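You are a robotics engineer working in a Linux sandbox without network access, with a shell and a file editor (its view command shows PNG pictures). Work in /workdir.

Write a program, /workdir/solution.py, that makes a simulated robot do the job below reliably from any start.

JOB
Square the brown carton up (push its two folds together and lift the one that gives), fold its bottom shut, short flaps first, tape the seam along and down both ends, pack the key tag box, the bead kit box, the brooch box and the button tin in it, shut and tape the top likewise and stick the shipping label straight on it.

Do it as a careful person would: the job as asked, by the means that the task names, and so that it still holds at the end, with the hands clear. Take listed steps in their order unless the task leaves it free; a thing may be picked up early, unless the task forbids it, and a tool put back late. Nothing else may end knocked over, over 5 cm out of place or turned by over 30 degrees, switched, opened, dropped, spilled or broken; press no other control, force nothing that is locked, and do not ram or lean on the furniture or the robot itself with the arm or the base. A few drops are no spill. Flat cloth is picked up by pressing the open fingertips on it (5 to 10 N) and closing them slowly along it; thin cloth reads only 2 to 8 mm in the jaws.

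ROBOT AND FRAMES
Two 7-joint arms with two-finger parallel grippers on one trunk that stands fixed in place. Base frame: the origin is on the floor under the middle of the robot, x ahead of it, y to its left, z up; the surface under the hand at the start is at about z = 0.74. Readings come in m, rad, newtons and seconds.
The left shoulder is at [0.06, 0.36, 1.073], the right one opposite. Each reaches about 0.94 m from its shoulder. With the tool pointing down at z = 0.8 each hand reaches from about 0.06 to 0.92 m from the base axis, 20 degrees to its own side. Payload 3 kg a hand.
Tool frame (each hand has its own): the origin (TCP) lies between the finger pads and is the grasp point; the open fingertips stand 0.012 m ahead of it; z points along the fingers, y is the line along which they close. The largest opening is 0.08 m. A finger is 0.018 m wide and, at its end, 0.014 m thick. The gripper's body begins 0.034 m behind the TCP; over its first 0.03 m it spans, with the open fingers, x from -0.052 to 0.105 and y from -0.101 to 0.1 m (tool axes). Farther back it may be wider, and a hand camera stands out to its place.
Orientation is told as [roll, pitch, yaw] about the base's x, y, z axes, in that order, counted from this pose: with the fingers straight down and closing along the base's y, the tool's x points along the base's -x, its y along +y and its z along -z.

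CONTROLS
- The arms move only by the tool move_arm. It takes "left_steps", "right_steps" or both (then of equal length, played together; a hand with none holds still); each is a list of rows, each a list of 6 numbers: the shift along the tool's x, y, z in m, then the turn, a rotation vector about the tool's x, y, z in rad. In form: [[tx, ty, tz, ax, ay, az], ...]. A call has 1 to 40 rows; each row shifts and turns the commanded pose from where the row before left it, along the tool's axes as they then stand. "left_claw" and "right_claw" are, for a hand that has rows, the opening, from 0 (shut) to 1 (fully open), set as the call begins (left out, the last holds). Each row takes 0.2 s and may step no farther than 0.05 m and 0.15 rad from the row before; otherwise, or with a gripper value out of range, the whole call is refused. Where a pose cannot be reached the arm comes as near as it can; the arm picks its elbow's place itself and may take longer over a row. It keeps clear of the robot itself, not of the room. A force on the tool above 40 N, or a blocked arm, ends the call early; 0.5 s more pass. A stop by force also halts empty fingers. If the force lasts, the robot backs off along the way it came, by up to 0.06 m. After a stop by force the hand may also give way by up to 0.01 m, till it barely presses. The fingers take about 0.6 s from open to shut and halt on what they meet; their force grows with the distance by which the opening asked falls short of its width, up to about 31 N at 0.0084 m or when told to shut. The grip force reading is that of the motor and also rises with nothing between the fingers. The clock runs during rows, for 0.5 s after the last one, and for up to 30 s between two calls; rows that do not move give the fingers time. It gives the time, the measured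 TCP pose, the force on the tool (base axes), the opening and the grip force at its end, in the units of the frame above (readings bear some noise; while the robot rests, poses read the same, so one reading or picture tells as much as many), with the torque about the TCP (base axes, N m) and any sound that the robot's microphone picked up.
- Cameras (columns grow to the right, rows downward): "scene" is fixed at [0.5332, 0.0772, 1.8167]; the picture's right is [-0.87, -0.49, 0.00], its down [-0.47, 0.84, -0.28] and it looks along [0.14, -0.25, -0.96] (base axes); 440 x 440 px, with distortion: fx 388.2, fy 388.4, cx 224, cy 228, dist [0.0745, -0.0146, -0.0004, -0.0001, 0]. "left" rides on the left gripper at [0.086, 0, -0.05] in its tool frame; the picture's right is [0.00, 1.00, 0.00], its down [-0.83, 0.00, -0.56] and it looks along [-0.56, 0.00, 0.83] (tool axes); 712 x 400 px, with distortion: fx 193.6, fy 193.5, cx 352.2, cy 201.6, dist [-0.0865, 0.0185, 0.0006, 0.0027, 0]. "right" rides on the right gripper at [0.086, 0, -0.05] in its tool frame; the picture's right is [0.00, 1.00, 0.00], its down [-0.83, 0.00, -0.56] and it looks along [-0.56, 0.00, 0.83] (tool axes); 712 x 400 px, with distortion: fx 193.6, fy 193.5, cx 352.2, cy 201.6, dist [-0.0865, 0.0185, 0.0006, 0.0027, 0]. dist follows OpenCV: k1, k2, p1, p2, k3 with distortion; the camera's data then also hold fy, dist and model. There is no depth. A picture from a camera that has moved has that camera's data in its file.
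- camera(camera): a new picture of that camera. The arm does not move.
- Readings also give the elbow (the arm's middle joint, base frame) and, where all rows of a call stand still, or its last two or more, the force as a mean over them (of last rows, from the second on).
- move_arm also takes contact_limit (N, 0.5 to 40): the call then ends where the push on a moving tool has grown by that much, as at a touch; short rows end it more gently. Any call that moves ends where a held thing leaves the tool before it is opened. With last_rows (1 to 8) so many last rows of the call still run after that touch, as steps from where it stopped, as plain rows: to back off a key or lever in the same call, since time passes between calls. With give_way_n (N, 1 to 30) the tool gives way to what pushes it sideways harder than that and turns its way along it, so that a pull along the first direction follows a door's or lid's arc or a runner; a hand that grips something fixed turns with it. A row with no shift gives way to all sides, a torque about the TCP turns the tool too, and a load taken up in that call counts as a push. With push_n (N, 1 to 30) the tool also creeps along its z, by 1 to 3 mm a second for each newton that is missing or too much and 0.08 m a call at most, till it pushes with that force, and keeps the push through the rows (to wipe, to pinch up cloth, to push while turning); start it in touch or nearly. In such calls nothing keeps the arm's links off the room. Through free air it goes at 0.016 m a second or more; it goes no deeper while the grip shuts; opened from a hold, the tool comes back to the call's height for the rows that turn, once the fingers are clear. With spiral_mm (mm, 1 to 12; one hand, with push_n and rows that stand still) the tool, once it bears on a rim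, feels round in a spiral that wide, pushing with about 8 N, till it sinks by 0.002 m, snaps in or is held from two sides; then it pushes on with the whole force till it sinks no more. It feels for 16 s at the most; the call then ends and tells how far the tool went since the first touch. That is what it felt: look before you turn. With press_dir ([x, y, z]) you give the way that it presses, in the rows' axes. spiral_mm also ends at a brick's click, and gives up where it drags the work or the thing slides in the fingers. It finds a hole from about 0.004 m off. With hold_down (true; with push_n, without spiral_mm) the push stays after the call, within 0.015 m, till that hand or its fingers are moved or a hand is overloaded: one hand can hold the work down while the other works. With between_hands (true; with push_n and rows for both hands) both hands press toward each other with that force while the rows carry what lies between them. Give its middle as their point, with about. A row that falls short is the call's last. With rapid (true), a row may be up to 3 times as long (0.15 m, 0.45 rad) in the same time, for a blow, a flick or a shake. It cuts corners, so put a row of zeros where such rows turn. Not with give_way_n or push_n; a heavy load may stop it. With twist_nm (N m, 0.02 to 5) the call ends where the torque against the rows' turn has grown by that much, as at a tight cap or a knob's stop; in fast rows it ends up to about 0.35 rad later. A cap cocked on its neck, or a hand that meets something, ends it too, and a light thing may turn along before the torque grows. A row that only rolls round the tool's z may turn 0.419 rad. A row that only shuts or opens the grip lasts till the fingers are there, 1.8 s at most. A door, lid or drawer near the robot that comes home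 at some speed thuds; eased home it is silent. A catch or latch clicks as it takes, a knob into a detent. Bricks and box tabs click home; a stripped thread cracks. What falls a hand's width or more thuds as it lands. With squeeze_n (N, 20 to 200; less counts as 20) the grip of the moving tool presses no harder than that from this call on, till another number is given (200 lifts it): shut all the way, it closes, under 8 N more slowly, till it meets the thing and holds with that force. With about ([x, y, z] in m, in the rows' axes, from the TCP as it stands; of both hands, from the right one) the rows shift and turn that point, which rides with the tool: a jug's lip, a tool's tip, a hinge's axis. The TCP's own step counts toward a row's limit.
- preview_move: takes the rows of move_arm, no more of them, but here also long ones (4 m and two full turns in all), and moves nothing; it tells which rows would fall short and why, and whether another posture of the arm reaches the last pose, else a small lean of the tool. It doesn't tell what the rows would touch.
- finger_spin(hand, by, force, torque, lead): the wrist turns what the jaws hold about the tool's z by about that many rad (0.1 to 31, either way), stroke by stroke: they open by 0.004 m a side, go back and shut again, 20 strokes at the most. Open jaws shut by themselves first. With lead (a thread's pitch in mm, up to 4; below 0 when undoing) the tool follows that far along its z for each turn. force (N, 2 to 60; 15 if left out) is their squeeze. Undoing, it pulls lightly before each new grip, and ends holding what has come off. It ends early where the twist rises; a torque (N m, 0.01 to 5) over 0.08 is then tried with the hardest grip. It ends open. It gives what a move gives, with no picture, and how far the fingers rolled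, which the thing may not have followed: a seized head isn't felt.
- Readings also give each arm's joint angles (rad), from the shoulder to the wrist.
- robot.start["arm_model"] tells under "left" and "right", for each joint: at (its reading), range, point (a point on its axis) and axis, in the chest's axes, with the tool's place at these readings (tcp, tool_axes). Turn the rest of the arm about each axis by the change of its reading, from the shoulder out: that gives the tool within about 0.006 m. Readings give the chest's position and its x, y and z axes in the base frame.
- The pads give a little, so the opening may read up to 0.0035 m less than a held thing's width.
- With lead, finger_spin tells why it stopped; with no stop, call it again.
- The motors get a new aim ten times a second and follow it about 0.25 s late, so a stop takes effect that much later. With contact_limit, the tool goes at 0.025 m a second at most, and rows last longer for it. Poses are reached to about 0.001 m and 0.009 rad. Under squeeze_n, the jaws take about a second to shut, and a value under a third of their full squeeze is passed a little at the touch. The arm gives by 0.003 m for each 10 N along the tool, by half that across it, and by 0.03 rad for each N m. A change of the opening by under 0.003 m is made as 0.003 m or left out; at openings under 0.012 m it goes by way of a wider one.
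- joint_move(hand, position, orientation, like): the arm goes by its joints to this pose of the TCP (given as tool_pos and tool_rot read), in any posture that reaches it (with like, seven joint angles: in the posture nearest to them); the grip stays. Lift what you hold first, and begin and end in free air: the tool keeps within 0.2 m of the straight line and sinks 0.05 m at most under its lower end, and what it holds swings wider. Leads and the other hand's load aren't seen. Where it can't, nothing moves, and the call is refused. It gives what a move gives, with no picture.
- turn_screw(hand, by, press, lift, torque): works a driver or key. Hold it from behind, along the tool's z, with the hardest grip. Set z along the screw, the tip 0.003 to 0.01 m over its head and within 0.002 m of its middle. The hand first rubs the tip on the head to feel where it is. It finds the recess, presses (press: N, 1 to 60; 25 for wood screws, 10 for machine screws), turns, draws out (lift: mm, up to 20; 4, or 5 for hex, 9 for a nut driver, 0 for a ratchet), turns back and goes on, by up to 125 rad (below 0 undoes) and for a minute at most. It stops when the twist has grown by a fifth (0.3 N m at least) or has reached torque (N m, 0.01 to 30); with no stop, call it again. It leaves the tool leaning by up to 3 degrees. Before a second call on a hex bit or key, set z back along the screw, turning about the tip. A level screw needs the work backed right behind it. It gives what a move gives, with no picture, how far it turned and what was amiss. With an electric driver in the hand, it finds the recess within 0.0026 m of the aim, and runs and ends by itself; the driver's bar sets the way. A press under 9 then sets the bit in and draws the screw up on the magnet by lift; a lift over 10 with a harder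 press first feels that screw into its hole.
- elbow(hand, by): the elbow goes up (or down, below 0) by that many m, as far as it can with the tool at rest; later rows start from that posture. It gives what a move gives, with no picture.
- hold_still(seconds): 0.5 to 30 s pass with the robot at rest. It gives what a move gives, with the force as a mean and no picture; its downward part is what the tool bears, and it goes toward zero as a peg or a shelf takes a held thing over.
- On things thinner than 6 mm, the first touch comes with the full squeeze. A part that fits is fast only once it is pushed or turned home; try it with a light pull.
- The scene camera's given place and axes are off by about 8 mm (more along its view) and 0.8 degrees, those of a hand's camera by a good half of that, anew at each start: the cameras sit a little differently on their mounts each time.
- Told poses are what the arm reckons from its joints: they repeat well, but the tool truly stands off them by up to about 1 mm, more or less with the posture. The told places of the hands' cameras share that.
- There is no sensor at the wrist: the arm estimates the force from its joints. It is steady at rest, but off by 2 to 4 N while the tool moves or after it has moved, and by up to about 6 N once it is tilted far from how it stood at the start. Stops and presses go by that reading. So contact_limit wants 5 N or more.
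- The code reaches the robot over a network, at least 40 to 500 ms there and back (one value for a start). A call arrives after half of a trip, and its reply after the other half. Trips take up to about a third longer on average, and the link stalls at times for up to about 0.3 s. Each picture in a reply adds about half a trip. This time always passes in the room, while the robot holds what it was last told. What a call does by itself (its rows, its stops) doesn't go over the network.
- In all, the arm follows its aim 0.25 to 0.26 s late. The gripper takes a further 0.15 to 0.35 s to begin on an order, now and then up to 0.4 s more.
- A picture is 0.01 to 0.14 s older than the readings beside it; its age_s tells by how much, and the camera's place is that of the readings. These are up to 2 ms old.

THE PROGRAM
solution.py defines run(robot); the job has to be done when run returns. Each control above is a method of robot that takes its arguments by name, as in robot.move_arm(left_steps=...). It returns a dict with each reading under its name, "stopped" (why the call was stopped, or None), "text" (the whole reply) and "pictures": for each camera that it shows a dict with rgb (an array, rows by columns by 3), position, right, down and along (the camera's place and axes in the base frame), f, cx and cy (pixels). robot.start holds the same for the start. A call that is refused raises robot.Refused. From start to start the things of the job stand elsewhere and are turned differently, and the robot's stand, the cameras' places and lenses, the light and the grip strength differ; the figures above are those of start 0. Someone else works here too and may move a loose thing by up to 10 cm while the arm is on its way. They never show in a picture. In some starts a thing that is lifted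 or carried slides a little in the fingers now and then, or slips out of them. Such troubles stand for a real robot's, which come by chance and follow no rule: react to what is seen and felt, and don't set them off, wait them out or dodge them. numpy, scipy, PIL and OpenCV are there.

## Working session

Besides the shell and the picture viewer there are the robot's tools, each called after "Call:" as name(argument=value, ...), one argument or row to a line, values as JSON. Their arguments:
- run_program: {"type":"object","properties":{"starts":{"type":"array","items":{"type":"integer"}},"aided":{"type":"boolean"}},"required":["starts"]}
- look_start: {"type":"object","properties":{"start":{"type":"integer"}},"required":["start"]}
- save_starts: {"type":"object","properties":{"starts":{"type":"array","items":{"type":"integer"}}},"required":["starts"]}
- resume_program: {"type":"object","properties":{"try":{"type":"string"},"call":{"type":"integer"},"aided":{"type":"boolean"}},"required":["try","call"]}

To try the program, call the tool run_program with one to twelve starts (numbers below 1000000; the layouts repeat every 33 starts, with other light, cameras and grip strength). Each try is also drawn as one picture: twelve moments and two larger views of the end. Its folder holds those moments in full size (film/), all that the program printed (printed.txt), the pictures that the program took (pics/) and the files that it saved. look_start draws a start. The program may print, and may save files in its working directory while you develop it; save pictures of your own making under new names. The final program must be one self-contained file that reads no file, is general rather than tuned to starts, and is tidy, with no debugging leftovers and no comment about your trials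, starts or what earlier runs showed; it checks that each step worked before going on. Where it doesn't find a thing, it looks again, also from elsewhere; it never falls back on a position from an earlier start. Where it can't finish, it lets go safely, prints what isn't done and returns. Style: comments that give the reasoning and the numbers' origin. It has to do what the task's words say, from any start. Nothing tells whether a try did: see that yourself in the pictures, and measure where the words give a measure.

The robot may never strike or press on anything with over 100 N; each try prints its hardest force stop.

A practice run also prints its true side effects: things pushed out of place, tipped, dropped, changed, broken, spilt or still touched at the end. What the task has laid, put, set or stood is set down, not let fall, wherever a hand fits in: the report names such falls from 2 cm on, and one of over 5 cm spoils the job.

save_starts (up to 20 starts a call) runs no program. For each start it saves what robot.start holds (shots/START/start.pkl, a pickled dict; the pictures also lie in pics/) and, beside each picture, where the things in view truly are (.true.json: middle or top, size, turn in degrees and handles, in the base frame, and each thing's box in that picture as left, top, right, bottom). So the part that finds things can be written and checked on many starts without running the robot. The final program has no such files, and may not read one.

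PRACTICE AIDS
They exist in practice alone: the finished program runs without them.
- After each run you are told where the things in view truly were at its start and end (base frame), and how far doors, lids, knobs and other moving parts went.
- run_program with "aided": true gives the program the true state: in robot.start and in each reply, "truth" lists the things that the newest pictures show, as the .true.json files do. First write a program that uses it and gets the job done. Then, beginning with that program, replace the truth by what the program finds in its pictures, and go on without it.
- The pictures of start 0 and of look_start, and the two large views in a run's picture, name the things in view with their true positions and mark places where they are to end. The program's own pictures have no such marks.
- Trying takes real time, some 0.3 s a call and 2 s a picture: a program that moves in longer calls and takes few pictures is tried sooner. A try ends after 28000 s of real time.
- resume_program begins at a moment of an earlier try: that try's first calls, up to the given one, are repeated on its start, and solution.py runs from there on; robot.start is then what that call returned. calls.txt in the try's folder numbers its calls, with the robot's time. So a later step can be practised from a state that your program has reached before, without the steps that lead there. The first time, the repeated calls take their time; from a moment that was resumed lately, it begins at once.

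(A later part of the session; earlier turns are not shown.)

Call:
run_program(
  starts=[15,16,17,20,21,23,25,26,27,29,30,31],
  aided=true,
)

```text
start 15: the program ran to its end; ended at 34 s after 19 calls; force stops 0; side effects: none; picture: runs/117_start15/film.png
truly, at the start (base frame, m): brown carton middle [0.623, -0.202, 0.742], turned -93.0 degrees; key tag box middle [0.573, 0.063, 0.754], turned 80.0 degrees; brown carton inside top [0.578, -0.2, 0.818], turned -93.0 degrees; bead kit box middle [0.567, 0.178, 0.757], turned 12.0 degrees; brooch box middle [0.735, 0.208, 0.756], turned -22.0 degrees; button tin middle [0.725, 0.06, 0.754], turned 59.0 degrees; shipping label middle [0.835, 0.037, 0.815], turned -117.0 degrees; brown carton left wall middle [0.624, -0.167, 0.748], turned to 2.0 degrees (shut 90.0, open 0.0); brown carton left bottom flap middle [0.539, -0.163, 0.748], turned to 0.0 degrees (shut 90.0, open 0.0); brown carton front bottom flap middle [0.534, -0.198, 0.742], turned to 0.0 degrees (shut 90.0, open 0.0); brown carton back wall middle [0.616, -0.351, 0.751], turned to 178.0 degrees (shut 90.0, open 0.0); brown carton left top flap middle [0.709, -0.17, 0.748], turned to 0.0 degrees (shut 90.0, open 0.0); brown carton front top flap middle [0.711, -0.205, 0.742], turned to 0.0 degrees (shut 90.0, open 0.0); brown carton back bottom flap middle [0.527, -0.347, 0.751], turned to 0.0 degrees (shut 90.0, open 0.0); brown carton back top flap middle [0.705, -0.355, 0.751], turned to 0.0 degrees (shut 90.0, open 0.0); brown carton right wall middle [0.614, -0.387, 0.744], turned to 2.0 degrees (shut 90.0, open 0.0)
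truly, at the end (base frame, m): brown carton middle [0.623, -0.202, 0.742], turned -93.0 degrees; key tag box middle [0.573, 0.063, 0.754], turned 80.0 degrees; brown carton inside top [0.578, -0.2, 0.818], turned -93.0 degrees; bead kit box middle [0.567, 0.178, 0.757], turned 12.0 degrees; brooch box middle [0.735, 0.208, 0.756], turned -22.0 degrees; button tin middle [0.725, 0.06, 0.754], turned 59.0 degrees; shipping label middle [0.835, 0.037, 0.815], turned -117.0 degrees; brown carton back top flap middle [0.705, -0.355, 0.751], turned to 0.0 degrees (shut 90.0, open 0.0); brown carton back wall middle [0.616, -0.351, 0.751], turned to 178.0 degrees (shut 90.0, open 0.0); brown carton right wall middle [0.614, -0.387, 0.744], turned to 2.0 degrees (shut 90.0, open 0.0); label feeder middle [0.858, 0.026, 0.777], turned -117.0 degrees; brown carton back bottom flap middle [0.527, -0.347, 0.751], turned to 0.0 degrees (shut 90.0, open 0.0); brown carton front top flap middle [0.711, -0.205, 0.742], turned to 0.0 degrees (shut 90.0, open 0.0); brown carton left top flap middle [0.709, -0.17, 0.748], turned to 0.0 degrees (shut 90.0, open 0.0); brown carton left wall middle [0.624, -0.167, 0.748], turned to 2.0 degrees (shut 90.0, open 0.0); red tape gun middle [0.72, -0.591, 0.769], turned -4.0 degrees
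truly, parts that move: brown carton left wall turns from 90 (shut) to 0 (open) degrees: 2 at the start, 2 to 2 on the way, 2 at the end; brown carton left bottom flap turns from 90 (shut) to 0 (open) degrees: 0 at the start, 0 to 0 on the way, 0 at the end; brown carton front bottom flap turns from 90 (shut) to 0 (open) degrees: 0 at the start, 0 to 0 on the way, 0 at the end; brown carton back wall turns from 90 (shut) to 0 (open) degrees: 178 at the start, 178 to 178 on the way, 178 at the end; brown carton left top flap turns from 90 (shut) to 0 (open) degrees: 0 at the start, 0 to 0 on the way, 0 at the end; brown carton front top flap turns from 90 (shut) to 0 (open) degrees: 0 at the start, 0 to 0 on the way, 0 at the end; brown carton back bottom flap turns from 90 (shut) to 0 (open) degrees: 0 at the start, 0 to 0 on the way, 0 at the end; brown carton back top flap turns from 90 (shut) to 0 (open) degrees: 0 at the start, 0 to 0 on the way, 0 at the end

start 16: the program ran to its end; ended at 38 s after 19 calls; force stops 0; side effects: none; picture: runs/117_start16/film.png
truly, at the start (base frame, m): brown carton middle [0.652, -0.139, 0.742], turned -104.0 degrees; key tag box middle [0.551, 0.067, 0.754], turned 151.0 degrees; brown carton inside top [0.609, -0.129, 0.818], turned -104.0 degrees; bead kit box middle [0.658, 0.201, 0.757], turned -176.0 degrees; brooch box middle [0.695, 0.092, 0.756], turned 142.0 degrees; button tin middle [0.543, 0.277, 0.754], turned 33.0 degrees; shipping label middle [0.816, 0.067, 0.815], turned -58.0 degrees; brown carton back wall middle [0.617, -0.285, 0.751], turned to 178.0 degrees (shut 90.0, open 0.0); brown carton back bottom flap middle [0.531, -0.264, 0.751], turned to 0.0 degrees (shut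 90.0, open 0.0); brown carton back top flap middle [0.703, -0.306, 0.751], turned to 0.0 degrees (shut 90.0, open 0.0); brown carton front bottom flap middle [0.566, -0.119, 0.742], turned to 0.0 degrees (shut 90.0, open 0.0); brown carton left wall middle [0.661, -0.105, 0.748], turned to 2.0 degrees (shut 90.0, open 0.0); brown carton left bottom flap middle [0.578, -0.085, 0.748], turned to 0.0 degrees (shut 90.0, open 0.0); brown carton front top flap middle [0.739, -0.16, 0.742], turned to 0.0 degrees (shut 90.0, open 0.0); brown carton left top flap middle [0.743, -0.125, 0.748], turned to 0.0 degrees (shut 90.0, open 0.0); red tape gun middle [0.678, -0.543, 0.769], turned 6.0 degrees
truly, at the end (base frame, m): brown carton middle [0.652, -0.139, 0.742], turned -104.0 degrees; key tag box middle [0.551, 0.067, 0.754], turned 151.0 degrees; brown carton inside top [0.609, -0.129, 0.818], turned -104.0 degrees; bead kit box middle [0.658, 0.201, 0.757], turned -176.0 degrees; brooch box middle [0.695, 0.092, 0.756], turned 142.0 degrees; button tin middle [0.543, 0.277, 0.754], turned 33.0 degrees; shipping label middle [0.816, 0.067, 0.815], turned -58.0 degrees; brown carton back top flap middle [0.703, -0.306, 0.751], turned to 0.0 degrees (shut 90.0, open 0.0); brown carton right top flap middle [0.691, -0.339, 0.744], turned to -0.0 degrees (shut 90.0, open 0.0); label feeder middle [0.838, 0.081, 0.777], turned -58.0 degrees; brown carton back wall middle [0.617, -0.285, 0.751], turned to 178.0 degrees (shut 90.0, open 0.0); red tape gun middle [0.678, -0.543, 0.769], turned 6.0 degrees; brown carton left wall middle [0.661, -0.105, 0.748], turned to 2.0 degrees (shut 90.0, open 0.0); brown carton back bottom flap middle [0.531, -0.264, 0.751], turned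 to 0.0 degrees (shut 90.0, open 0.0); brown carton left bottom flap middle [0.578, -0.085, 0.748], turned to 0.0 degrees (shut 90.0, open 0.0); brown carton left top flap middle [0.743, -0.125, 0.748], turned to 0.0 degrees (shut 90.0, open 0.0)
truly, parts that move: brown carton back wall turns from 90 (shut) to 0 (open) degrees: 178 at the start, 178 to 178 on the way, 178 at the end; brown carton back bottom flap turns from 90 (shut) to 0 (open) degrees: 0 at the start, 0 to 0 on the way, 0 at the end; brown carton back top flap turns from 90 (shut) to 0 (open) degrees: 0 at the start, 0 to 0 on the way, 0 at the end; brown carton front bottom flap turns from 90 (shut) to 0 (open) degrees: 0 at the start, 0 to 0 on the way, 0 at the end; brown carton left wall turns from 90 (shut) to 0 (open) degrees: 2 at the start, 2 to 2 on the way, 2 at the end; brown carton left bottom flap turns from 90 (shut) to 0 (open) degrees: 0 at the start, 0 to 0 on the way, 0 at the end; brown carton front top flap turns from 90 (shut) to 0 (open) degrees: 0 at the start, 0 to 0 on the way, 0 at the end; brown carton left top flap turns from 90 (shut) to 0 (open) degrees: 0 at the start, 0 to 0 on the way, 0 at the end

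start 17: the program ran to its end; ended at 32 s after 19 calls; force stops 0; side effects: none; picture: runs/117_start17/film.png
truly, at the start (base frame, m): brown carton middle [0.719, -0.185, 0.742], turned -95.0 degrees; key tag box middle [0.54, -0.035, 0.754], turned 29.0 degrees; brown carton inside top [0.674, -0.181, 0.818], turned -95.0 degrees; bead kit box middle [0.464, 0.138, 0.757], turned 68.0 degrees; brooch box middle [0.554, 0.152, 0.756], turned 80.0 degrees; button tin middle [0.684, 0.034, 0.754], turned -147.0 degrees; shipping label middle [0.657, 0.158, 0.815], turned -63.0 degrees; label feeder middle [0.68, 0.17, 0.777], turned -63.0 degrees; brown carton back bottom flap middle [0.617, -0.327, 0.751], turned to 0.0 degrees (shut 90.0, open 0.0); brown carton front bottom flap middle [0.63, -0.177, 0.742], turned to 0.0 degrees (shut 90.0, open 0.0); brown carton right bottom flap middle [0.618, -0.362, 0.744], turned to -0.0 degrees (shut 90.0, open 0.0); brown carton left bottom flap middle [0.637, -0.143, 0.748], turned to 0.0 degrees (shut 90.0, open 0.0); brown carton back wall middle [0.705, -0.335, 0.751], turned to 178.0 degrees (shut 90.0, open 0.0); brown carton left wall middle [0.722, -0.15, 0.748], turned to 2.0 degrees (shut 90.0, open 0.0); brown carton back top flap middle [0.794, -0.343, 0.751], turned to 0.0 degrees (shut 90.0, open 0.0); brown carton front top flap middle [0.807, -0.193, 0.742], turned to 0.0 degrees (shut 90.0, open 0.0)
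truly, at the end (base frame, m): brown carton middle [0.719, -0.185, 0.742], turned -95.0 degrees; key tag box middle [0.54, -0.035, 0.754], turned 29.0 degrees; brown carton inside top [0.674, -0.181, 0.818], turned -95.0 degrees; bead kit box middle [0.464, 0.138, 0.757], turned 68.0 degrees; brooch box middle [0.554, 0.152, 0.756], turned 80.0 degrees; button tin middle [0.684, 0.034, 0.754], turned -147.0 degrees; shipping label middle [0.657, 0.158, 0.815], turned -63.0 degrees; label feeder middle [0.68, 0.17, 0.777], turned -63.0 degrees; brown carton back wall middle [0.705, -0.335, 0.751], turned to 178.0 degrees (shut 90.0, open 0.0); brown carton back bottom flap middle [0.617, -0.327, 0.751], turned to 0.0 degrees (shut 90.0, open 0.0); brown carton back top flap middle [0.794, -0.343, 0.751], turned to 0.0 degrees (shut 90.0, open 0.0); red tape gun middle [0.673, -0.543, 0.769], turned 8.0 degrees; brown carton front bottom flap middle [0.63, -0.177, 0.742], turned to 0.0 degrees (shut 90.0, open 0.0); brown carton left bottom flap middle [0.637, -0.143, 0.748], turned to 0.0 degrees (shut 90.0, open 0.0); brown carton left wall middle [0.722, -0.15, 0.748], turned to 2.0 degrees (shut 90.0, open 0.0); brown carton front top flap middle [0.807, -0.193, 0.742], turned to 0.0 degrees (shut 90.0, open 0.0)
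truly, parts that move: brown carton back bottom flap turns from 90 (shut) to 0 (open) degrees: 0 at the start, 0 to 0 on the way, 0 at the end; brown carton front bottom flap turns from 90 (shut) to 0 (open) degrees: 0 at the start, 0 to 0 on the way, 0 at the end; brown carton right bottom flap turns from 90 (shut) to 0 (open) degrees: -0 at the start, -0 to -0 on the way, -0 at the end; brown carton left bottom flap turns from 90 (shut) to 0 (open) degrees: 0 at the start, 0 to 0 on the way, 0 at the end; brown carton back wall turns from 90 (shut) to 0 (open) degrees: 178 at the start, 178 to 178 on the way, 178 at the end; brown carton left wall turns from 90 (shut) to 0 (open) degrees: 2 at the start, 2 to 2 on the way, 2 at the end; brown carton back top flap turns from 90 (shut) to 0 (open) degrees: 0 at the start, 0 to 0 on the way, 0 at the end; brown carton front top flap turns from 90 (shut) to 0 (open) degrees: 0 at the start, 0 to 0 on the way, 0 at the end

start 20: the program ran to its end; ended at 32 s after 19 calls; force stops 0; side effects: none; picture: runs/117_start20/film.png
truly, at the start (base frame, m): brown carton middle [0.625, -0.125, 0.742], turned -90.0 degrees; key tag box middle [0.53, 0.239, 0.754], turned -70.0 degrees; brown carton inside top [0.58, -0.125, 0.818], turned -90.0 degrees; bead kit box middle [0.52, 0.145, 0.757], turned 5.0 degrees; brooch box middle [0.638, 0.029, 0.756], turned -48.0 degrees; button tin middle [0.477, 0.045, 0.754], turned -124.0 degrees; shipping label middle [0.76, 0.09, 0.815], turned -90.0 degrees; brown carton back bottom flap middle [0.536, -0.275, 0.751], turned to 0.0 degrees (shut 90.0, open 0.0); brown carton back wall middle [0.625, -0.275, 0.751], turned to 178.0 degrees (shut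 90.0, open 0.0); brown carton front bottom flap middle [0.536, -0.125, 0.742], turned to 0.0 degrees (shut 90.0, open 0.0); brown carton left bottom flap middle [0.54, -0.09, 0.748], turned to 0.0 degrees (shut 90.0, open 0.0); brown carton left wall middle [0.625, -0.09, 0.748], turned to 2.0 degrees (shut 90.0, open 0.0); brown carton back top flap middle [0.714, -0.275, 0.751], turned to 0.0 degrees (shut 90.0, open 0.0); brown carton front top flap middle [0.714, -0.125, 0.742], turned to 0.0 degrees (shut 90.0, open 0.0); brown carton left top flap middle [0.71, -0.09, 0.748], turned to 0.0 degrees (shut 90.0, open 0.0); red tape gun middle [0.639, -0.506, 0.769], turned 10.0 degrees
truly, at the end (base frame, m): brown carton middle [0.625, -0.125, 0.742], turned -90.0 degrees; key tag box middle [0.53, 0.239, 0.754], turned -70.0 degrees; brown carton inside top [0.58, -0.125, 0.818], turned -90.0 degrees; bead kit box middle [0.52, 0.145, 0.757], turned 5.0 degrees; brooch box middle [0.638, 0.029, 0.756], turned -48.0 degrees; button tin middle [0.477, 0.045, 0.754], turned -124.0 degrees; shipping label middle [0.76, 0.09, 0.815], turned -90.0 degrees; label feeder middle [0.786, 0.09, 0.777], turned -90.0 degrees; brown carton right top flap middle [0.71, -0.31, 0.744], turned to -0.0 degrees (shut 90.0, open 0.0); brown carton back top flap middle [0.714, -0.275, 0.751], turned to 0.0 degrees (shut 90.0, open 0.0); brown carton right wall middle [0.625, -0.31, 0.744], turned to 2.0 degrees (shut 90.0, open 0.0); red tape gun middle [0.639, -0.506, 0.769], turned 10.0 degrees; brown carton back wall middle [0.625, -0.275, 0.751], turned to 178.0 degrees (shut 90.0, open 0.0); brown carton left top flap middle [0.71, -0.09, 0.748], turned to 0.0 degrees (shut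 90.0, open 0.0); brown carton left wall middle [0.625, -0.09, 0.748], turned to 2.0 degrees (shut 90.0, open 0.0); brown carton right bottom flap middle [0.54, -0.31, 0.744], turned to -0.0 degrees (shut 90.0, open 0.0)
truly, parts that move: brown carton back bottom flap turns from 90 (shut) to 0 (open) degrees: 0 at the start, 0 to 0 on the way, 0 at the end; brown carton back wall turns from 90 (shut) to 0 (open) degrees: 178 at the start, 178 to 178 on the way, 178 at the end; brown carton front bottom flap turns from 90 (shut) to 0 (open) degrees: 0 at the start, 0 to 0 on the way, 0 at the end; brown carton left bottom flap turns from 90 (shut) to 0 (open) degrees: 0 at the start, 0 to 0 on the way, 0 at the end; brown carton left wall turns from 90 (shut) to 0 (open) degrees: 2 at the start, 2 to 2 on the way, 2 at the end; brown carton back top flap turns from 90 (shut) to 0 (open) degrees: 0 at the start, 0 to 0 on the way, 0 at the end; brown carton front top flap turns from 90 (shut) to 0 (open) degrees: 0 at the start, 0 to 0 on the way, 0 at the end; brown carton left top flap turns from 90 (shut) to 0 (open) degrees: 0 at the start, 0 to 0 on the way, 0 at the end

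start 21: the program ran to its end; ended at 34 s after 19 calls; force stops 0; side effects: none; picture: runs/117_start21/film.png
truly, at the start (base frame, m): brown carton middle [0.707, -0.031, 0.742], turned -102.0 degrees; key tag box middle [0.56, 0.02, 0.754], turned -102.0 degrees; brown carton inside top [0.663, -0.022, 0.818], turned -102.0 degrees; bead kit box middle [0.631, 0.213, 0.757], turned -175.0 degrees; brooch box middle [0.744, 0.255, 0.756], turned -164.0 degrees; button tin middle [0.744, 0.151, 0.754], turned -95.0 degrees; shipping label middle [0.875, 0.167, 0.815], turned -75.0 degrees; brown carton back bottom flap middle [0.589, -0.159, 0.751], turned to 0.0 degrees (shut 90.0, open 0.0); brown carton back wall middle [0.676, -0.178, 0.751], turned to 178.0 degrees (shut 90.0, open 0.0); brown carton front bottom flap middle [0.62, -0.013, 0.742], turned to 0.0 degrees (shut 90.0, open 0.0); brown carton left bottom flap middle [0.631, 0.021, 0.748], turned to 0.0 degrees (shut 90.0, open 0.0); brown carton back top flap middle [0.763, -0.196, 0.751], turned to 0.0 degrees (shut 90.0, open 0.0); brown carton left wall middle [0.714, 0.003, 0.748], turned to 2.0 degrees (shut 90.0, open 0.0); label feeder middle [0.9, 0.173, 0.777], turned -75.0 degrees; brown carton front top flap middle [0.794, -0.049, 0.742], turned to 0.0 degrees (shut 90.0, open 0.0); brown carton left top flap middle [0.797, -0.014, 0.748], turned to 0.0 degrees (shut 90.0, open 0.0)
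truly, at the end (base frame, m): brown carton middle [0.707, -0.031, 0.742], turned -102.0 degrees; key tag box middle [0.56, 0.02, 0.754], turned -102.0 degrees; brown carton inside top [0.663, -0.022, 0.818], turned -102.0 degrees; bead kit box middle [0.631, 0.213, 0.757], turned -175.0 degrees; brooch box middle [0.744, 0.255, 0.756], turned -164.0 degrees; button tin middle [0.744, 0.151, 0.754], turned -95.0 degrees; shipping label middle [0.875, 0.167, 0.815], turned -75.0 degrees; brown carton left wall middle [0.714, 0.003, 0.748], turned to 2.0 degrees (shut 90.0, open 0.0); brown carton left bottom flap middle [0.631, 0.021, 0.748], turned to 0.0 degrees (shut 90.0, open 0.0); brown carton front bottom flap middle [0.62, -0.013, 0.742], turned to 0.0 degrees (shut 90.0, open 0.0); brown carton left top flap middle [0.797, -0.014, 0.748], turned to 0.0 degrees (shut 90.0, open 0.0); brown carton right top flap middle [0.752, -0.229, 0.744], turned to -0.0 degrees (shut 90.0, open 0.0); brown carton right wall middle [0.669, -0.212, 0.744], turned to 2.0 degrees (shut 90.0, open 0.0); brown carton front top flap middle [0.794, -0.049, 0.742], turned to 0.0 degrees (shut 90.0, open 0.0); brown carton back top flap middle [0.763, -0.196, 0.751], turned to 0.0 degrees (shut 90.0, open 0.0); brown carton back wall middle [0.676, -0.178, 0.751], turned to 178.0 degrees (shut 90.0, open 0.0)
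truly, parts that move: brown carton back bottom flap turns from 90 (shut) to 0 (open) degrees: 0 at the start, 0 to 0 on the way, 0 at the end; brown carton back wall turns from 90 (shut) to 0 (open) degrees: 178 at the start, 178 to 178 on the way, 178 at the end; brown carton front bottom flap turns from 90 (shut) to 0 (open) degrees: 0 at the start, 0 to 0 on the way, 0 at the end; brown carton left bottom flap turns from 90 (shut) to 0 (open) degrees: 0 at the start, 0 to 0 on the way, 0 at the end; brown carton back top flap turns from 90 (shut) to 0 (open) degrees: 0 at the start, 0 to 0 on the way, 0 at the end; brown carton left wall turns from 90 (shut) to 0 (open) degrees: 2 at the start, 2 to 2 on the way, 2 at the end; brown carton front top flap turns from 90 (shut) to 0 (open) degrees: 0 at the start, 0 to 0 on the way, 0 at the end; brown carton left top flap turns from 90 (shut) to 0 (open) degrees: 0 at the start, 0 to 0 on the way, 0 at the end

start 23: the program ran to its end; ended at 37 s after 19 calls; force stops 0; side effects: none; picture: runs/117_start23/film.png
truly, at the start (base frame, m): brown carton middle [0.61, -0.097, 0.742], turned -107.0 degrees; key tag box middle [0.517, 0.303, 0.754], turned 15.0 degrees; brown carton inside top [0.567, -0.083, 0.818], turned -107.0 degrees; bead kit box middle [0.518, 0.179, 0.757], turned -78.0 degrees; brooch box middle [0.663, 0.306, 0.756], turned 27.0 degrees; button tin middle [0.591, 0.084, 0.754], turned -167.0 degrees; shipping label middle [0.687, 0.12, 0.815], turned -74.0 degrees; brown carton back bottom flap middle [0.481, -0.214, 0.751], turned to 0.0 degrees (shut 90.0, open 0.0); brown carton front bottom flap middle [0.525, -0.07, 0.742], turned to 0.0 degrees (shut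 90.0, open 0.0); brown carton back wall middle [0.566, -0.24, 0.751], turned to 178.0 degrees (shut 90.0, open 0.0); brown carton left bottom flap middle [0.539, -0.038, 0.748], turned to 0.0 degrees (shut 90.0, open 0.0); brown carton left wall middle [0.62, -0.063, 0.748], turned to 2.0 degrees (shut 90.0, open 0.0); brown carton back top flap middle [0.651, -0.266, 0.751], turned to 0.0 degrees (shut 90.0, open 0.0); brown carton front top flap middle [0.695, -0.123, 0.742], turned to 0.0 degrees (shut 90.0, open 0.0); brown carton left top flap middle [0.701, -0.088, 0.748], turned to 0.0 degrees (shut 90.0, open 0.0); label feeder middle [0.712, 0.127, 0.777], turned -74.0 degrees
truly, at the end (base frame, m): brown carton middle [0.61, -0.097, 0.742], turned -107.0 degrees; key tag box middle [0.517, 0.303, 0.754], turned 15.0 degrees; brown carton inside top [0.567, -0.083, 0.818], turned -107.0 degrees; bead kit box middle [0.518, 0.179, 0.757], turned -78.0 degrees; brooch box middle [0.663, 0.306, 0.756], turned 27.0 degrees; button tin middle [0.591, 0.084, 0.754], turned -167.0 degrees; shipping label middle [0.687, 0.12, 0.815], turned -74.0 degrees; label feeder middle [0.712, 0.127, 0.777], turned -74.0 degrees; red tape gun middle [0.668, -0.449, 0.769], turned 7.0 degrees; brown carton back top flap middle [0.651, -0.266, 0.751], turned to 0.0 degrees (shut 90.0, open 0.0); brown carton right top flap middle [0.636, -0.298, 0.744], turned to -0.0 degrees (shut 90.0, open 0.0); brown carton left wall middle [0.62, -0.063, 0.748], turned to 2.0 degrees (shut 90.0, open 0.0); brown carton left top flap middle [0.701, -0.088, 0.748], turned to 0.0 degrees (shut 90.0, open 0.0); brown carton back wall middle [0.566, -0.24, 0.751], turned to 178.0 degrees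 (shut 90.0, open 0.0); brown carton right wall middle [0.555, -0.274, 0.744], turned to 2.0 degrees (shut 90.0, open 0.0); brown carton left bottom flap middle [0.539, -0.038, 0.748], turned to 0.0 degrees (shut 90.0, open 0.0)
truly, parts that move: brown carton back bottom flap turns from 90 (shut) to 0 (open) degrees: 0 at the start, 0 to 0 on the way, 0 at the end; brown carton front bottom flap turns from 90 (shut) to 0 (open) degrees: 0 at the start, 0 to 0 on the way, 0 at the end; brown carton back wall turns from 90 (shut) to 0 (open) degrees: 178 at the start, 178 to 178 on the way, 178 at the end; brown carton left bottom flap turns from 90 (shut) to 0 (open) degrees: 0 at the start, 0 to 0 on the way, 0 at the end; brown carton left wall turns from 90 (shut) to 0 (open) degrees: 2 at the start, 2 to 2 on the way, 2 at the end; brown carton back top flap turns from 90 (shut) to 0 (open) degrees: 0 at the start, 0 to 0 on the way, 0 at the end; brown carton front top flap turns from 90 (shut) to 0 (open) degrees: 0 at the start, 0 to 0 on the way, 0 at the end; brown carton left top flap turns from 90 (shut) to 0 (open) degrees: 0 at the start, 0 to 0 on the way, 0 at the end

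start 25: the program ran to its end; ended at 37 s after 19 calls; force stops 0; side effects: none; picture: runs/117_start25/film.png
truly, at the start (base frame, m): brown carton middle [0.725, -0.225, 0.742], turned -90.0 degrees; key tag box middle [0.656, -0.02, 0.754], turned -90.0 degrees; brown carton inside top [0.68, -0.225, 0.818], turned -90.0 degrees; bead kit box middle [0.612, 0.111, 0.757], turned 145.0 degrees; brooch box middle [0.717, 0.073, 0.756], turned 101.0 degrees; button tin middle [0.737, -0.034, 0.754], turned 102.0 degrees; shipping label middle [0.86, -0.01, 0.815], turned -90.0 degrees; brown carton back bottom flap middle [0.636, -0.375, 0.751], turned to 0.0 degrees (shut 90.0, open 0.0); brown carton front bottom flap middle [0.636, -0.225, 0.742], turned to 0.0 degrees (shut 90.0, open 0.0); brown carton left bottom flap middle [0.64, -0.19, 0.748], turned to 0.0 degrees (shut 90.0, open 0.0); brown carton back wall middle [0.725, -0.375, 0.751], turned to 178.0 degrees (shut 90.0, open 0.0); brown carton left wall middle [0.725, -0.19, 0.748], turned to 2.0 degrees (shut 90.0, open 0.0); brown carton back top flap middle [0.814, -0.375, 0.751], turned to 0.0 degrees (shut 90.0, open 0.0); brown carton front top flap middle [0.814, -0.225, 0.742], turned to 0.0 degrees (shut 90.0, open 0.0); brown carton left top flap middle [0.81, -0.19, 0.748], turned to 0.0 degrees (shut 90.0, open 0.0)
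truly, at the end (base frame, m): brown carton middle [0.725, -0.225, 0.742], turned -90.0 degrees; key tag box middle [0.656, -0.02, 0.754], turned -90.0 degrees; brown carton inside top [0.68, -0.225, 0.818], turned -90.0 degrees; bead kit box middle [0.612, 0.111, 0.757], turned 145.0 degrees; brooch box middle [0.717, 0.073, 0.756], turned 101.0 degrees; button tin middle [0.737, -0.034, 0.754], turned 102.0 degrees; shipping label middle [0.86, -0.01, 0.815], turned -90.0 degrees; brown carton back wall middle [0.725, -0.375, 0.751], turned to 178.0 degrees (shut 90.0, open 0.0); brown carton back bottom flap middle [0.636, -0.375, 0.751], turned to 0.0 degrees (shut 90.0, open 0.0); brown carton back top flap middle [0.814, -0.375, 0.751], turned to 0.0 degrees (shut 90.0, open 0.0); brown carton front bottom flap middle [0.636, -0.225, 0.742], turned to 0.0 degrees (shut 90.0, open 0.0); label feeder middle [0.886, -0.01, 0.777], turned -90.0 degrees; brown carton left wall middle [0.725, -0.19, 0.748], turned to 2.0 degrees (shut 90.0, open 0.0); brown carton left bottom flap middle [0.64, -0.19, 0.748], turned to 0.0 degrees (shut 90.0, open 0.0); brown carton front top flap middle [0.814, -0.225, 0.742], turned to 0.0 degrees (shut 90.0, open 0.0); brown carton left top flap middle [0.81, -0.19, 0.748], turned to 0.0 degrees (shut 90.0, open 0.0)
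truly, parts that move: brown carton back bottom flap turns from 90 (shut) to 0 (open) degrees: 0 at the start, 0 to 0 on the way, 0 at the end; brown carton front bottom flap turns from 90 (shut) to 0 (open) degrees: 0 at the start, 0 to 0 on the way, 0 at the end; brown carton left bottom flap turns from 90 (shut) to 0 (open) degrees: 0 at the start, 0 to 0 on the way, 0 at the end; brown carton back wall turns from 90 (shut) to 0 (open) degrees: 178 at the start, 178 to 178 on the way, 178 at the end; brown carton left wall turns from 90 (shut) to 0 (open) degrees: 2 at the start, 2 to 2 on the way, 2 at the end; brown carton back top flap turns from 90 (shut) to 0 (open) degrees: 0 at the start, 0 to 0 on the way, 0 at the end; brown carton front top flap turns from 90 (shut) to 0 (open) degrees: 0 at the start, 0 to 0 on the way, 0 at the end; brown carton left top flap turns from 90 (shut) to 0 (open) degrees: 0 at the start, 0 to 0 on the way, 0 at the end

start 26: the program ran to its end; ended at 33 s after 19 calls; force stops 0; side effects: none; picture: runs/117_start26/film.png
truly, at the start (base frame, m): brown carton middle [0.638, -0.25, 0.742], turned -100.0 degrees; key tag box middle [0.595, 0.03, 0.754], turned -42.0 degrees; brown carton inside top [0.594, -0.242, 0.818], turned -100.0 degrees; bead kit box middle [0.587, 0.153, 0.757], turned -98.0 degrees; brooch box middle [0.695, 0.173, 0.756], turned -61.0 degrees; button tin middle [0.73, -0.003, 0.754], turned -63.0 degrees; shipping label middle [0.845, -0.038, 0.815], turned -98.0 degrees; brown carton back bottom flap middle [0.524, -0.381, 0.751], turned to 0.0 degrees (shut 90.0, open 0.0); brown carton back wall middle [0.611, -0.397, 0.751], turned to 178.0 degrees (shut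 90.0, open 0.0); brown carton front bottom flap middle [0.551, -0.234, 0.742], turned to 0.0 degrees (shut 90.0, open 0.0); brown carton left bottom flap middle [0.561, -0.2, 0.748], turned to 0.0 degrees (shut 90.0, open 0.0); brown carton back top flap middle [0.698, -0.413, 0.751], turned to 0.0 degrees (shut 90.0, open 0.0); brown carton left wall middle [0.645, -0.215, 0.748], turned to 2.0 degrees (shut 90.0, open 0.0); label feeder middle [0.871, -0.042, 0.777], turned -98.0 degrees; brown carton front top flap middle [0.726, -0.266, 0.742], turned to 0.0 degrees (shut 90.0, open 0.0); brown carton left top flap middle [0.728, -0.231, 0.748], turned to 0.0 degrees (shut 90.0, open 0.0)
truly, at the end (base frame, m): brown carton middle [0.638, -0.25, 0.742], turned -100.0 degrees; key tag box middle [0.595, 0.03, 0.754], turned -42.0 degrees; brown carton inside top [0.594, -0.242, 0.818], turned -100.0 degrees; bead kit box middle [0.587, 0.153, 0.757], turned -98.0 degrees; brooch box middle [0.695, 0.173, 0.756], turned -61.0 degrees; button tin middle [0.73, -0.003, 0.754], turned -63.0 degrees; shipping label middle [0.845, -0.038, 0.815], turned -98.0 degrees; brown carton back top flap middle [0.698, -0.413, 0.751], turned to 0.0 degrees (shut 90.0, open 0.0); brown carton back wall middle [0.611, -0.397, 0.751], turned to 178.0 degrees (shut 90.0, open 0.0); brown carton front top flap middle [0.726, -0.266, 0.742], turned to 0.0 degrees (shut 90.0, open 0.0); brown carton left top flap middle [0.728, -0.231, 0.748], turned to 0.0 degrees (shut 90.0, open 0.0); brown carton left wall middle [0.645, -0.215, 0.748], turned to 2.0 degrees (shut 90.0, open 0.0); brown carton back bottom flap middle [0.524, -0.381, 0.751], turned to 0.0 degrees (shut 90.0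, open 0.0); label feeder middle [0.871, -0.042, 0.777], turned -98.0 degrees; brown carton front bottom flap middle [0.551, -0.234, 0.742], turned to 0.0 degrees (shut 90.0, open 0.0); brown carton left bottom flap middle [0.561, -0.2, 0.748], turned to 0.0 degrees (shut 90.0, open 0.0)
truly, parts that move: brown carton back bottom flap turns from 90 (shut) to 0 (open) degrees: 0 at the start, 0 to 0 on the way, 0 at the end; brown carton back wall turns from 90 (shut) to 0 (open) degrees: 178 at the start, 178 to 178 on the way, 178 at the end; brown carton front bottom flap turns from 90 (shut) to 0 (open) degrees: 0 at the start, 0 to 0 on the way, 0 at the end; brown carton left bottom flap turns from 90 (shut) to 0 (open) degrees: 0 at the start, 0 to 0 on the way, 0 at the end; brown carton back top flap turns from 90 (shut) to 0 (open) degrees: 0 at the start, 0 to 0 on the way, 0 at the end; brown carton left wall turns from 90 (shut) to 0 (open) degrees: 2 at the start, 2 to 2 on the way, 2 at the end; brown carton front top flap turns from 90 (shut) to 0 (open) degrees: 0 at the start, 0 to 0 on the way, 0 at the end; brown carton left top flap turns from 90 (shut) to 0 (open) degrees: 0 at the start, 0 to 0 on the way, 0 at the end

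start 27: the program ran to its end; ended at 37 s after 19 calls; force stops 0; side effects: none; picture: runs/117_start27/film.png
truly, at the start (base frame, m): brown carton middle [0.554, -0.038, 0.742], turned -96.0 degrees; key tag box middle [0.443, 0.172, 0.754], turned -3.0 degrees; brown carton inside top [0.509, -0.034, 0.818], turned -96.0 degrees; bead kit box middle [0.438, 0.326, 0.757], turned -143.0 degrees; brooch box middle [0.577, 0.305, 0.756], turned 28.0 degrees; button tin middle [0.574, 0.139, 0.754], turned -33.0 degrees; shipping label middle [0.734, 0.165, 0.815], turned -109.0 degrees; brown carton left bottom flap middle [0.473, 0.005, 0.748], turned to 0.0 degrees (shut 90.0, open 0.0); brown carton front bottom flap middle [0.465, -0.029, 0.742], turned to 0.0 degrees (shut 90.0, open 0.0); brown carton left wall middle [0.557, -0.003, 0.748], turned to 2.0 degrees (shut 90.0, open 0.0); brown carton back bottom flap middle [0.451, -0.178, 0.751], turned to 0.0 degrees (shut 90.0, open 0.0); brown carton back wall middle [0.539, -0.187, 0.751], turned to 178.0 degrees (shut 90.0, open 0.0); brown carton left top flap middle [0.642, -0.012, 0.748], turned to 0.0 degrees (shut 90.0, open 0.0); brown carton front top flap middle [0.642, -0.047, 0.742], turned to 0.0 degrees (shut 90.0, open 0.0); brown carton back top flap middle [0.627, -0.196, 0.751], turned to 0.0 degrees (shut 90.0, open 0.0); label feeder middle [0.759, 0.157, 0.777], turned -109.0 degrees
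truly, at the end (base frame, m): brown carton middle [0.554, -0.038, 0.742], turned -96.0 degrees; key tag box middle [0.443, 0.172, 0.754], turned -3.0 degrees; brown carton inside top [0.509, -0.034, 0.818], turned -96.0 degrees; bead kit box middle [0.438, 0.326, 0.757], turned -143.0 degrees; brooch box middle [0.577, 0.305, 0.756], turned 28.0 degrees; button tin middle [0.574, 0.139, 0.754], turned -33.0 degrees; shipping label middle [0.734, 0.165, 0.815], turned -109.0 degrees; red tape gun middle [0.636, -0.421, 0.769], turned 32.0 degrees; label feeder middle [0.759, 0.157, 0.777], turned -109.0 degrees; brown carton left top flap middle [0.642, -0.012, 0.748], turned to 0.0 degrees (shut 90.0, open 0.0); brown carton front top flap middle [0.642, -0.047, 0.742], turned to 0.0 degrees (shut 90.0, open 0.0); brown carton left wall middle [0.557, -0.003, 0.748], turned to 2.0 degrees (shut 90.0, open 0.0); brown carton right top flap middle [0.62, -0.231, 0.744], turned to -0.0 degrees (shut 90.0, open 0.0); brown carton back top flap middle [0.627, -0.196, 0.751], turned to 0.0 degrees (shut 90.0, open 0.0); brown carton right wall middle [0.535, -0.222, 0.744], turned to 2.0 degrees (shut 90.0, open 0.0); brown carton left bottom flap middle [0.473, 0.005, 0.748], turned to 0.0 degrees (shut 90.0, open 0.0)
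truly, parts that move: brown carton left bottom flap turns from 90 (shut) to 0 (open) degrees: 0 at the start, 0 to 0 on the way, 0 at the end; brown carton front bottom flap turns from 90 (shut) to 0 (open) degrees: 0 at the start, 0 to 0 on the way, 0 at the end; brown carton left wall turns from 90 (shut) to 0 (open) degrees: 2 at the start, 2 to 2 on the way, 2 at the end; brown carton back bottom flap turns from 90 (shut) to 0 (open) degrees: 0 at the start, 0 to 0 on the way, 0 at the end; brown carton back wall turns from 90 (shut) to 0 (open) degrees: 178 at the start, 178 to 178 on the way, 178 at the end; brown carton left top flap turns from 90 (shut) to 0 (open) degrees: 0 at the start, 0 to 0 on the way, 0 at the end; brown carton front top flap turns from 90 (shut) to 0 (open) degrees: 0 at the start, 0 to 0 on the way, 0 at the end; brown carton back top flap turns from 90 (shut) to 0 (open) degrees: 0 at the start, 0 to 0 on the way, 0 at the end

start 29: the program ran to its end; ended at 34 s after 19 calls; force stops 0; side effects: none; picture: runs/117_start29/film.png
truly, at the start (base frame, m): brown carton middle [0.569, -0.147, 0.742], turned -78.0 degrees; key tag box middle [0.553, 0.052, 0.754], turned 79.0 degrees; brown carton inside top [0.525, -0.156, 0.818], turned -78.0 degrees; bead kit box middle [0.555, 0.177, 0.757], turned 98.0 degrees; brooch box middle [0.638, 0.228, 0.756], turned 52.0 degrees; button tin middle [0.639, 0.074, 0.754], turned 69.0 degrees; shipping label middle [0.767, 0.078, 0.815], turned -96.0 degrees; brown carton back bottom flap middle [0.512, -0.312, 0.751], turned to 0.0 degrees (shut 90.0, open 0.0); brown carton back wall middle [0.599, -0.294, 0.751], turned to 178.0 degrees (shut 90.0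, open 0.0); brown carton front bottom flap middle [0.482, -0.165, 0.742], turned to 0.0 degrees (shut 90.0, open 0.0); brown carton left bottom flap middle [0.478, -0.13, 0.748], turned to 0.0 degrees (shut 90.0, open 0.0); brown carton left wall middle [0.561, -0.113, 0.748], turned to 2.0 degrees (shut 90.0, open 0.0); label feeder middle [0.793, 0.076, 0.777], turned -96.0 degrees; brown carton back top flap middle [0.686, -0.276, 0.751], turned to 0.0 degrees (shut 90.0, open 0.0); brown carton left top flap middle [0.645, -0.096, 0.748], turned to 0.0 degrees (shut 90.0, open 0.0); brown carton front top flap middle [0.656, -0.129, 0.742], turned to 0.0 degrees (shut 90.0, open 0.0)
truly, at the end (base frame, m): brown carton middle [0.569, -0.147, 0.742], turned -78.0 degrees; key tag box middle [0.553, 0.052, 0.754], turned 79.0 degrees; brown carton inside top [0.525, -0.156, 0.818], turned -78.0 degrees; bead kit box middle [0.555, 0.177, 0.757], turned 98.0 degrees; brooch box middle [0.638, 0.228, 0.756], turned 52.0 degrees; button tin middle [0.639, 0.074, 0.754], turned 69.0 degrees; shipping label middle [0.767, 0.078, 0.815], turned -96.0 degrees; label feeder middle [0.793, 0.076, 0.777], turned -96.0 degrees; brown carton right top flap middle [0.689, -0.311, 0.744], turned to -0.0 degrees (shut 90.0, open 0.0); brown carton back top flap middle [0.686, -0.276, 0.751], turned to 0.0 degrees (shut 90.0, open 0.0); brown carton right wall middle [0.606, -0.329, 0.744], turned to 2.0 degrees (shut 90.0, open 0.0); brown carton back wall middle [0.599, -0.294, 0.751], turned to 178.0 degrees (shut 90.0, open 0.0); red tape gun middle [0.774, -0.491, 0.769], turned 26.0 degrees; brown carton left top flap middle [0.645, -0.096, 0.748], turned to 0.0 degrees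 (shut 90.0, open 0.0); brown carton right bottom flap middle [0.523, -0.346, 0.744], turned to -0.0 degrees (shut 90.0, open 0.0); brown carton back bottom flap middle [0.512, -0.312, 0.751], turned to 0.0 degrees (shut 90.0, open 0.0)
truly, parts that move: brown carton back bottom flap turns from 90 (shut) to 0 (open) degrees: 0 at the start, 0 to 0 on the way, 0 at the end; brown carton back wall turns from 90 (shut) to 0 (open) degrees: 178 at the start, 178 to 178 on the way, 178 at the end; brown carton front bottom flap turns from 90 (shut) to 0 (open) degrees: 0 at the start, 0 to 0 on the way, 0 at the end; brown carton left bottom flap turns from 90 (shut) to 0 (open) degrees: 0 at the start, 0 to 0 on the way, 0 at the end; brown carton left wall turns from 90 (shut) to 0 (open) degrees: 2 at the start, 2 to 2 on the way, 2 at the end; brown carton back top flap turns from 90 (shut) to 0 (open) degrees: 0 at the start, 0 to 0 on the way, 0 at the end; brown carton left top flap turns from 90 (shut) to 0 (open) degrees: 0 at the start, 0 to 0 on the way, 0 at the end; brown carton front top flap turns from 90 (shut) to 0 (open) degrees: 0 at the start, 0 to 0 on the way, 0 at the end

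start 30: the program ran to its end; ended at 33 s after 19 calls; force stops 0; side effects: none; picture: runs/117_start30/film.png
truly, at the start (base frame, m): brown carton middle [0.741, -0.207, 0.742], turned -92.0 degrees; key tag box middle [0.555, 0.058, 0.754], turned -12.0 degrees; brown carton inside top [0.696, -0.206, 0.818], turned -92.0 degrees; bead kit box middle [0.488, 0.217, 0.757], turned 62.0 degrees; brooch box middle [0.672, 0.095, 0.756], turned -162.0 degrees; button tin middle [0.511, -0.102, 0.754], turned -38.0 degrees; shipping label middle [0.802, 0.032, 0.815], turned -115.0 degrees; label feeder middle [0.826, 0.021, 0.777], turned -115.0 degrees; brown carton front bottom flap middle [0.652, -0.205, 0.742], turned to 0.0 degrees (shut 90.0, open 0.0); brown carton left bottom flap middle [0.657, -0.17, 0.748], turned to 0.0 degrees (shut 90.0, open 0.0); brown carton back bottom flap middle [0.647, -0.354, 0.751], turned to 0.0 degrees (shut 90.0, open 0.0); brown carton left wall middle [0.742, -0.172, 0.748], turned to 2.0 degrees (shut 90.0, open 0.0); brown carton back wall middle [0.736, -0.357, 0.751], turned to 178.0 degrees (shut 90.0, open 0.0)
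truly, at the end (base frame, m): brown carton middle [0.741, -0.207, 0.742], turned -92.0 degrees; key tag box middle [0.555, 0.058, 0.754], turned -12.0 degrees; brown carton inside top [0.696, -0.206, 0.818], turned -92.0 degrees; bead kit box middle [0.488, 0.217, 0.757], turned 62.0 degrees; brooch box middle [0.672, 0.095, 0.756], turned -162.0 degrees; button tin middle [0.511, -0.102, 0.754], turned -38.0 degrees; shipping label middle [0.802, 0.032, 0.815], turned -115.0 degrees; brown carton back bottom flap middle [0.647, -0.354, 0.751], turned to 0.0 degrees (shut 90.0, open 0.0); brown carton back wall middle [0.736, -0.357, 0.751], turned to 178.0 degrees (shut 90.0, open 0.0); label feeder middle [0.826, 0.021, 0.777], turned -115.0 degrees; brown carton back top flap middle [0.825, -0.36, 0.751], turned to 0.0 degrees (shut 90.0, open 0.0); red tape gun middle [0.716, -0.541, 0.769], turned 5.0 degrees; brown carton front bottom flap middle [0.652, -0.205, 0.742], turned to 0.0 degrees (shut 90.0, open 0.0); brown carton left bottom flap middle [0.657, -0.17, 0.748], turned to 0.0 degrees (shut 90.0, open 0.0); brown carton left wall middle [0.742, -0.172, 0.748], turned to 2.0 degrees (shut 90.0, open 0.0); brown carton front top flap middle [0.829, -0.21, 0.742], turned to 0.0 degrees (shut 90.0, open 0.0)
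truly, parts that move: brown carton front bottom flap turns from 90 (shut) to 0 (open) degrees: 0 at the start, 0 to 0 on the way, 0 at the end; brown carton left bottom flap turns from 90 (shut) to 0 (open) degrees: 0 at the start, 0 to 0 on the way, 0 at the end; brown carton back bottom flap turns from 90 (shut) to 0 (open) degrees: 0 at the start, 0 to 0 on the way, 0 at the end; brown carton left wall turns from 90 (shut) to 0 (open) degrees: 2 at the start, 2 to 2 on the way, 2 at the end; brown carton back wall turns from 90 (shut) to 0 (open) degrees: 178 at the start, 178 to 178 on the way, 178 at the end; brown carton right bottom flap turns from 90 (shut) to 0 (open) degrees: -0 at the start, -0 to -0 on the way, -0 at the end; brown carton back top flap turns from 90 (shut) to 0 (open) degrees: 0 at the start, 0 to 0 on the way, 0 at the end; brown carton front top flap turns from 90 (shut) to 0 (open) degrees: 0 at the start, 0 to 0 on the way, 0 at the end

start 31: the program ran to its end; ended at 32 s after 19 calls; force stops 0; side effects: none; picture: runs/117_start31/film.png
truly, at the start (base frame, m): brown carton middle [0.633, -0.201, 0.742], turned -91.0 degrees; key tag box middle [0.527, 0.025, 0.754], turned 155.0 degrees; brown carton inside top [0.588, -0.2, 0.818], turned -91.0 degrees; bead kit box middle [0.646, -0.035, 0.757], turned -170.0 degrees; brooch box middle [0.589, 0.158, 0.756], turned 76.0 degrees; button tin middle [0.512, 0.135, 0.754], turned -170.0 degrees; shipping label middle [0.772, 0.032, 0.815], turned -118.0 degrees; brown carton back wall middle [0.63, -0.35, 0.751], turned to 178.0 degrees (shut 90.0, open 0.0); brown carton back bottom flap middle [0.542, -0.349, 0.751], turned to 0.0 degrees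 (shut 90.0, open 0.0); brown carton left wall middle [0.634, -0.166, 0.748], turned to 2.0 degrees (shut 90.0, open 0.0); brown carton back top flap middle [0.719, -0.352, 0.751], turned to 0.0 degrees (shut 90.0, open 0.0); brown carton front bottom flap middle [0.544, -0.199, 0.742], turned to 0.0 degrees (shut 90.0, open 0.0); brown carton left bottom flap middle [0.549, -0.164, 0.748], turned to 0.0 degrees (shut 90.0, open 0.0); brown carton front top flap middle [0.722, -0.202, 0.742], turned to 0.0 degrees (shut 90.0, open 0.0); brown carton left top flap middle [0.718, -0.167, 0.748], turned to 0.0 degrees (shut 90.0, open 0.0); label feeder middle [0.795, 0.02, 0.777], turned -118.0 degrees
truly, at the end (base frame, m): brown carton middle [0.633, -0.201, 0.742], turned -91.0 degrees; key tag box middle [0.527, 0.025, 0.754], turned 155.0 degrees; brown carton inside top [0.588, -0.2, 0.818], turned -91.0 degrees; bead kit box middle [0.646, -0.035, 0.757], turned -170.0 degrees; brooch box middle [0.589, 0.158, 0.756], turned 76.0 degrees; button tin middle [0.512, 0.135, 0.754], turned -170.0 degrees; shipping label middle [0.772, 0.032, 0.815], turned -118.0 degrees; label feeder middle [0.795, 0.02, 0.777], turned -118.0 degrees; brown carton back top flap middle [0.719, -0.352, 0.751], turned to 0.0 degrees (shut 90.0, open 0.0); brown carton back wall middle [0.63, -0.35, 0.751], turned to 178.0 degrees (shut 90.0, open 0.0); brown carton back bottom flap middle [0.542, -0.349, 0.751], turned to 0.0 degrees (shut 90.0, open 0.0); brown carton front top flap middle [0.722, -0.202, 0.742], turned to 0.0 degrees (shut 90.0, open 0.0); red tape gun middle [0.736, -0.575, 0.769], turned 27.0 degrees; brown carton left top flap middle [0.718, -0.167, 0.748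], turned to 0.0 degrees (shut 90.0, open 0.0); brown carton left wall middle [0.634, -0.166, 0.748], turned to 2.0 degrees (shut 90.0, open 0.0); brown carton front bottom flap middle [0.544, -0.199, 0.742], turned to 0.0 degrees (shut 90.0, open 0.0)
truly, parts that move: brown carton back wall turns from 90 (shut) to 0 (open) degrees: 178 at the start, 178 to 178 on the way, 178 at the end; brown carton back bottom flap turns from 90 (shut) to 0 (open) degrees: 0 at the start, 0 to 0 on the way, 0 at the end; brown carton left wall turns from 90 (shut) to 0 (open) degrees: 2 at the start, 2 to 2 on the way, 2 at the end; brown carton back top flap turns from 90 (shut) to 0 (open) degrees: 0 at the start, 0 to 0 on the way, 0 at the end; brown carton front bottom flap turns from 90 (shut) to 0 (open) degrees: 0 at the start, 0 to 0 on the way, 0 at the end; brown carton left bottom flap turns from 90 (shut) to 0 (open) degrees: 0 at the start, 0 to 0 on the way, 0 at the end; brown carton front top flap turns from 90 (shut) to 0 (open) degrees: 0 at the start, 0 to 0 on the way, 0 at the end; brown carton left top flap turns from 90 (shut) to 0 (open) degrees: 0 at the start, 0 to 0 on the way, 0 at the end
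```

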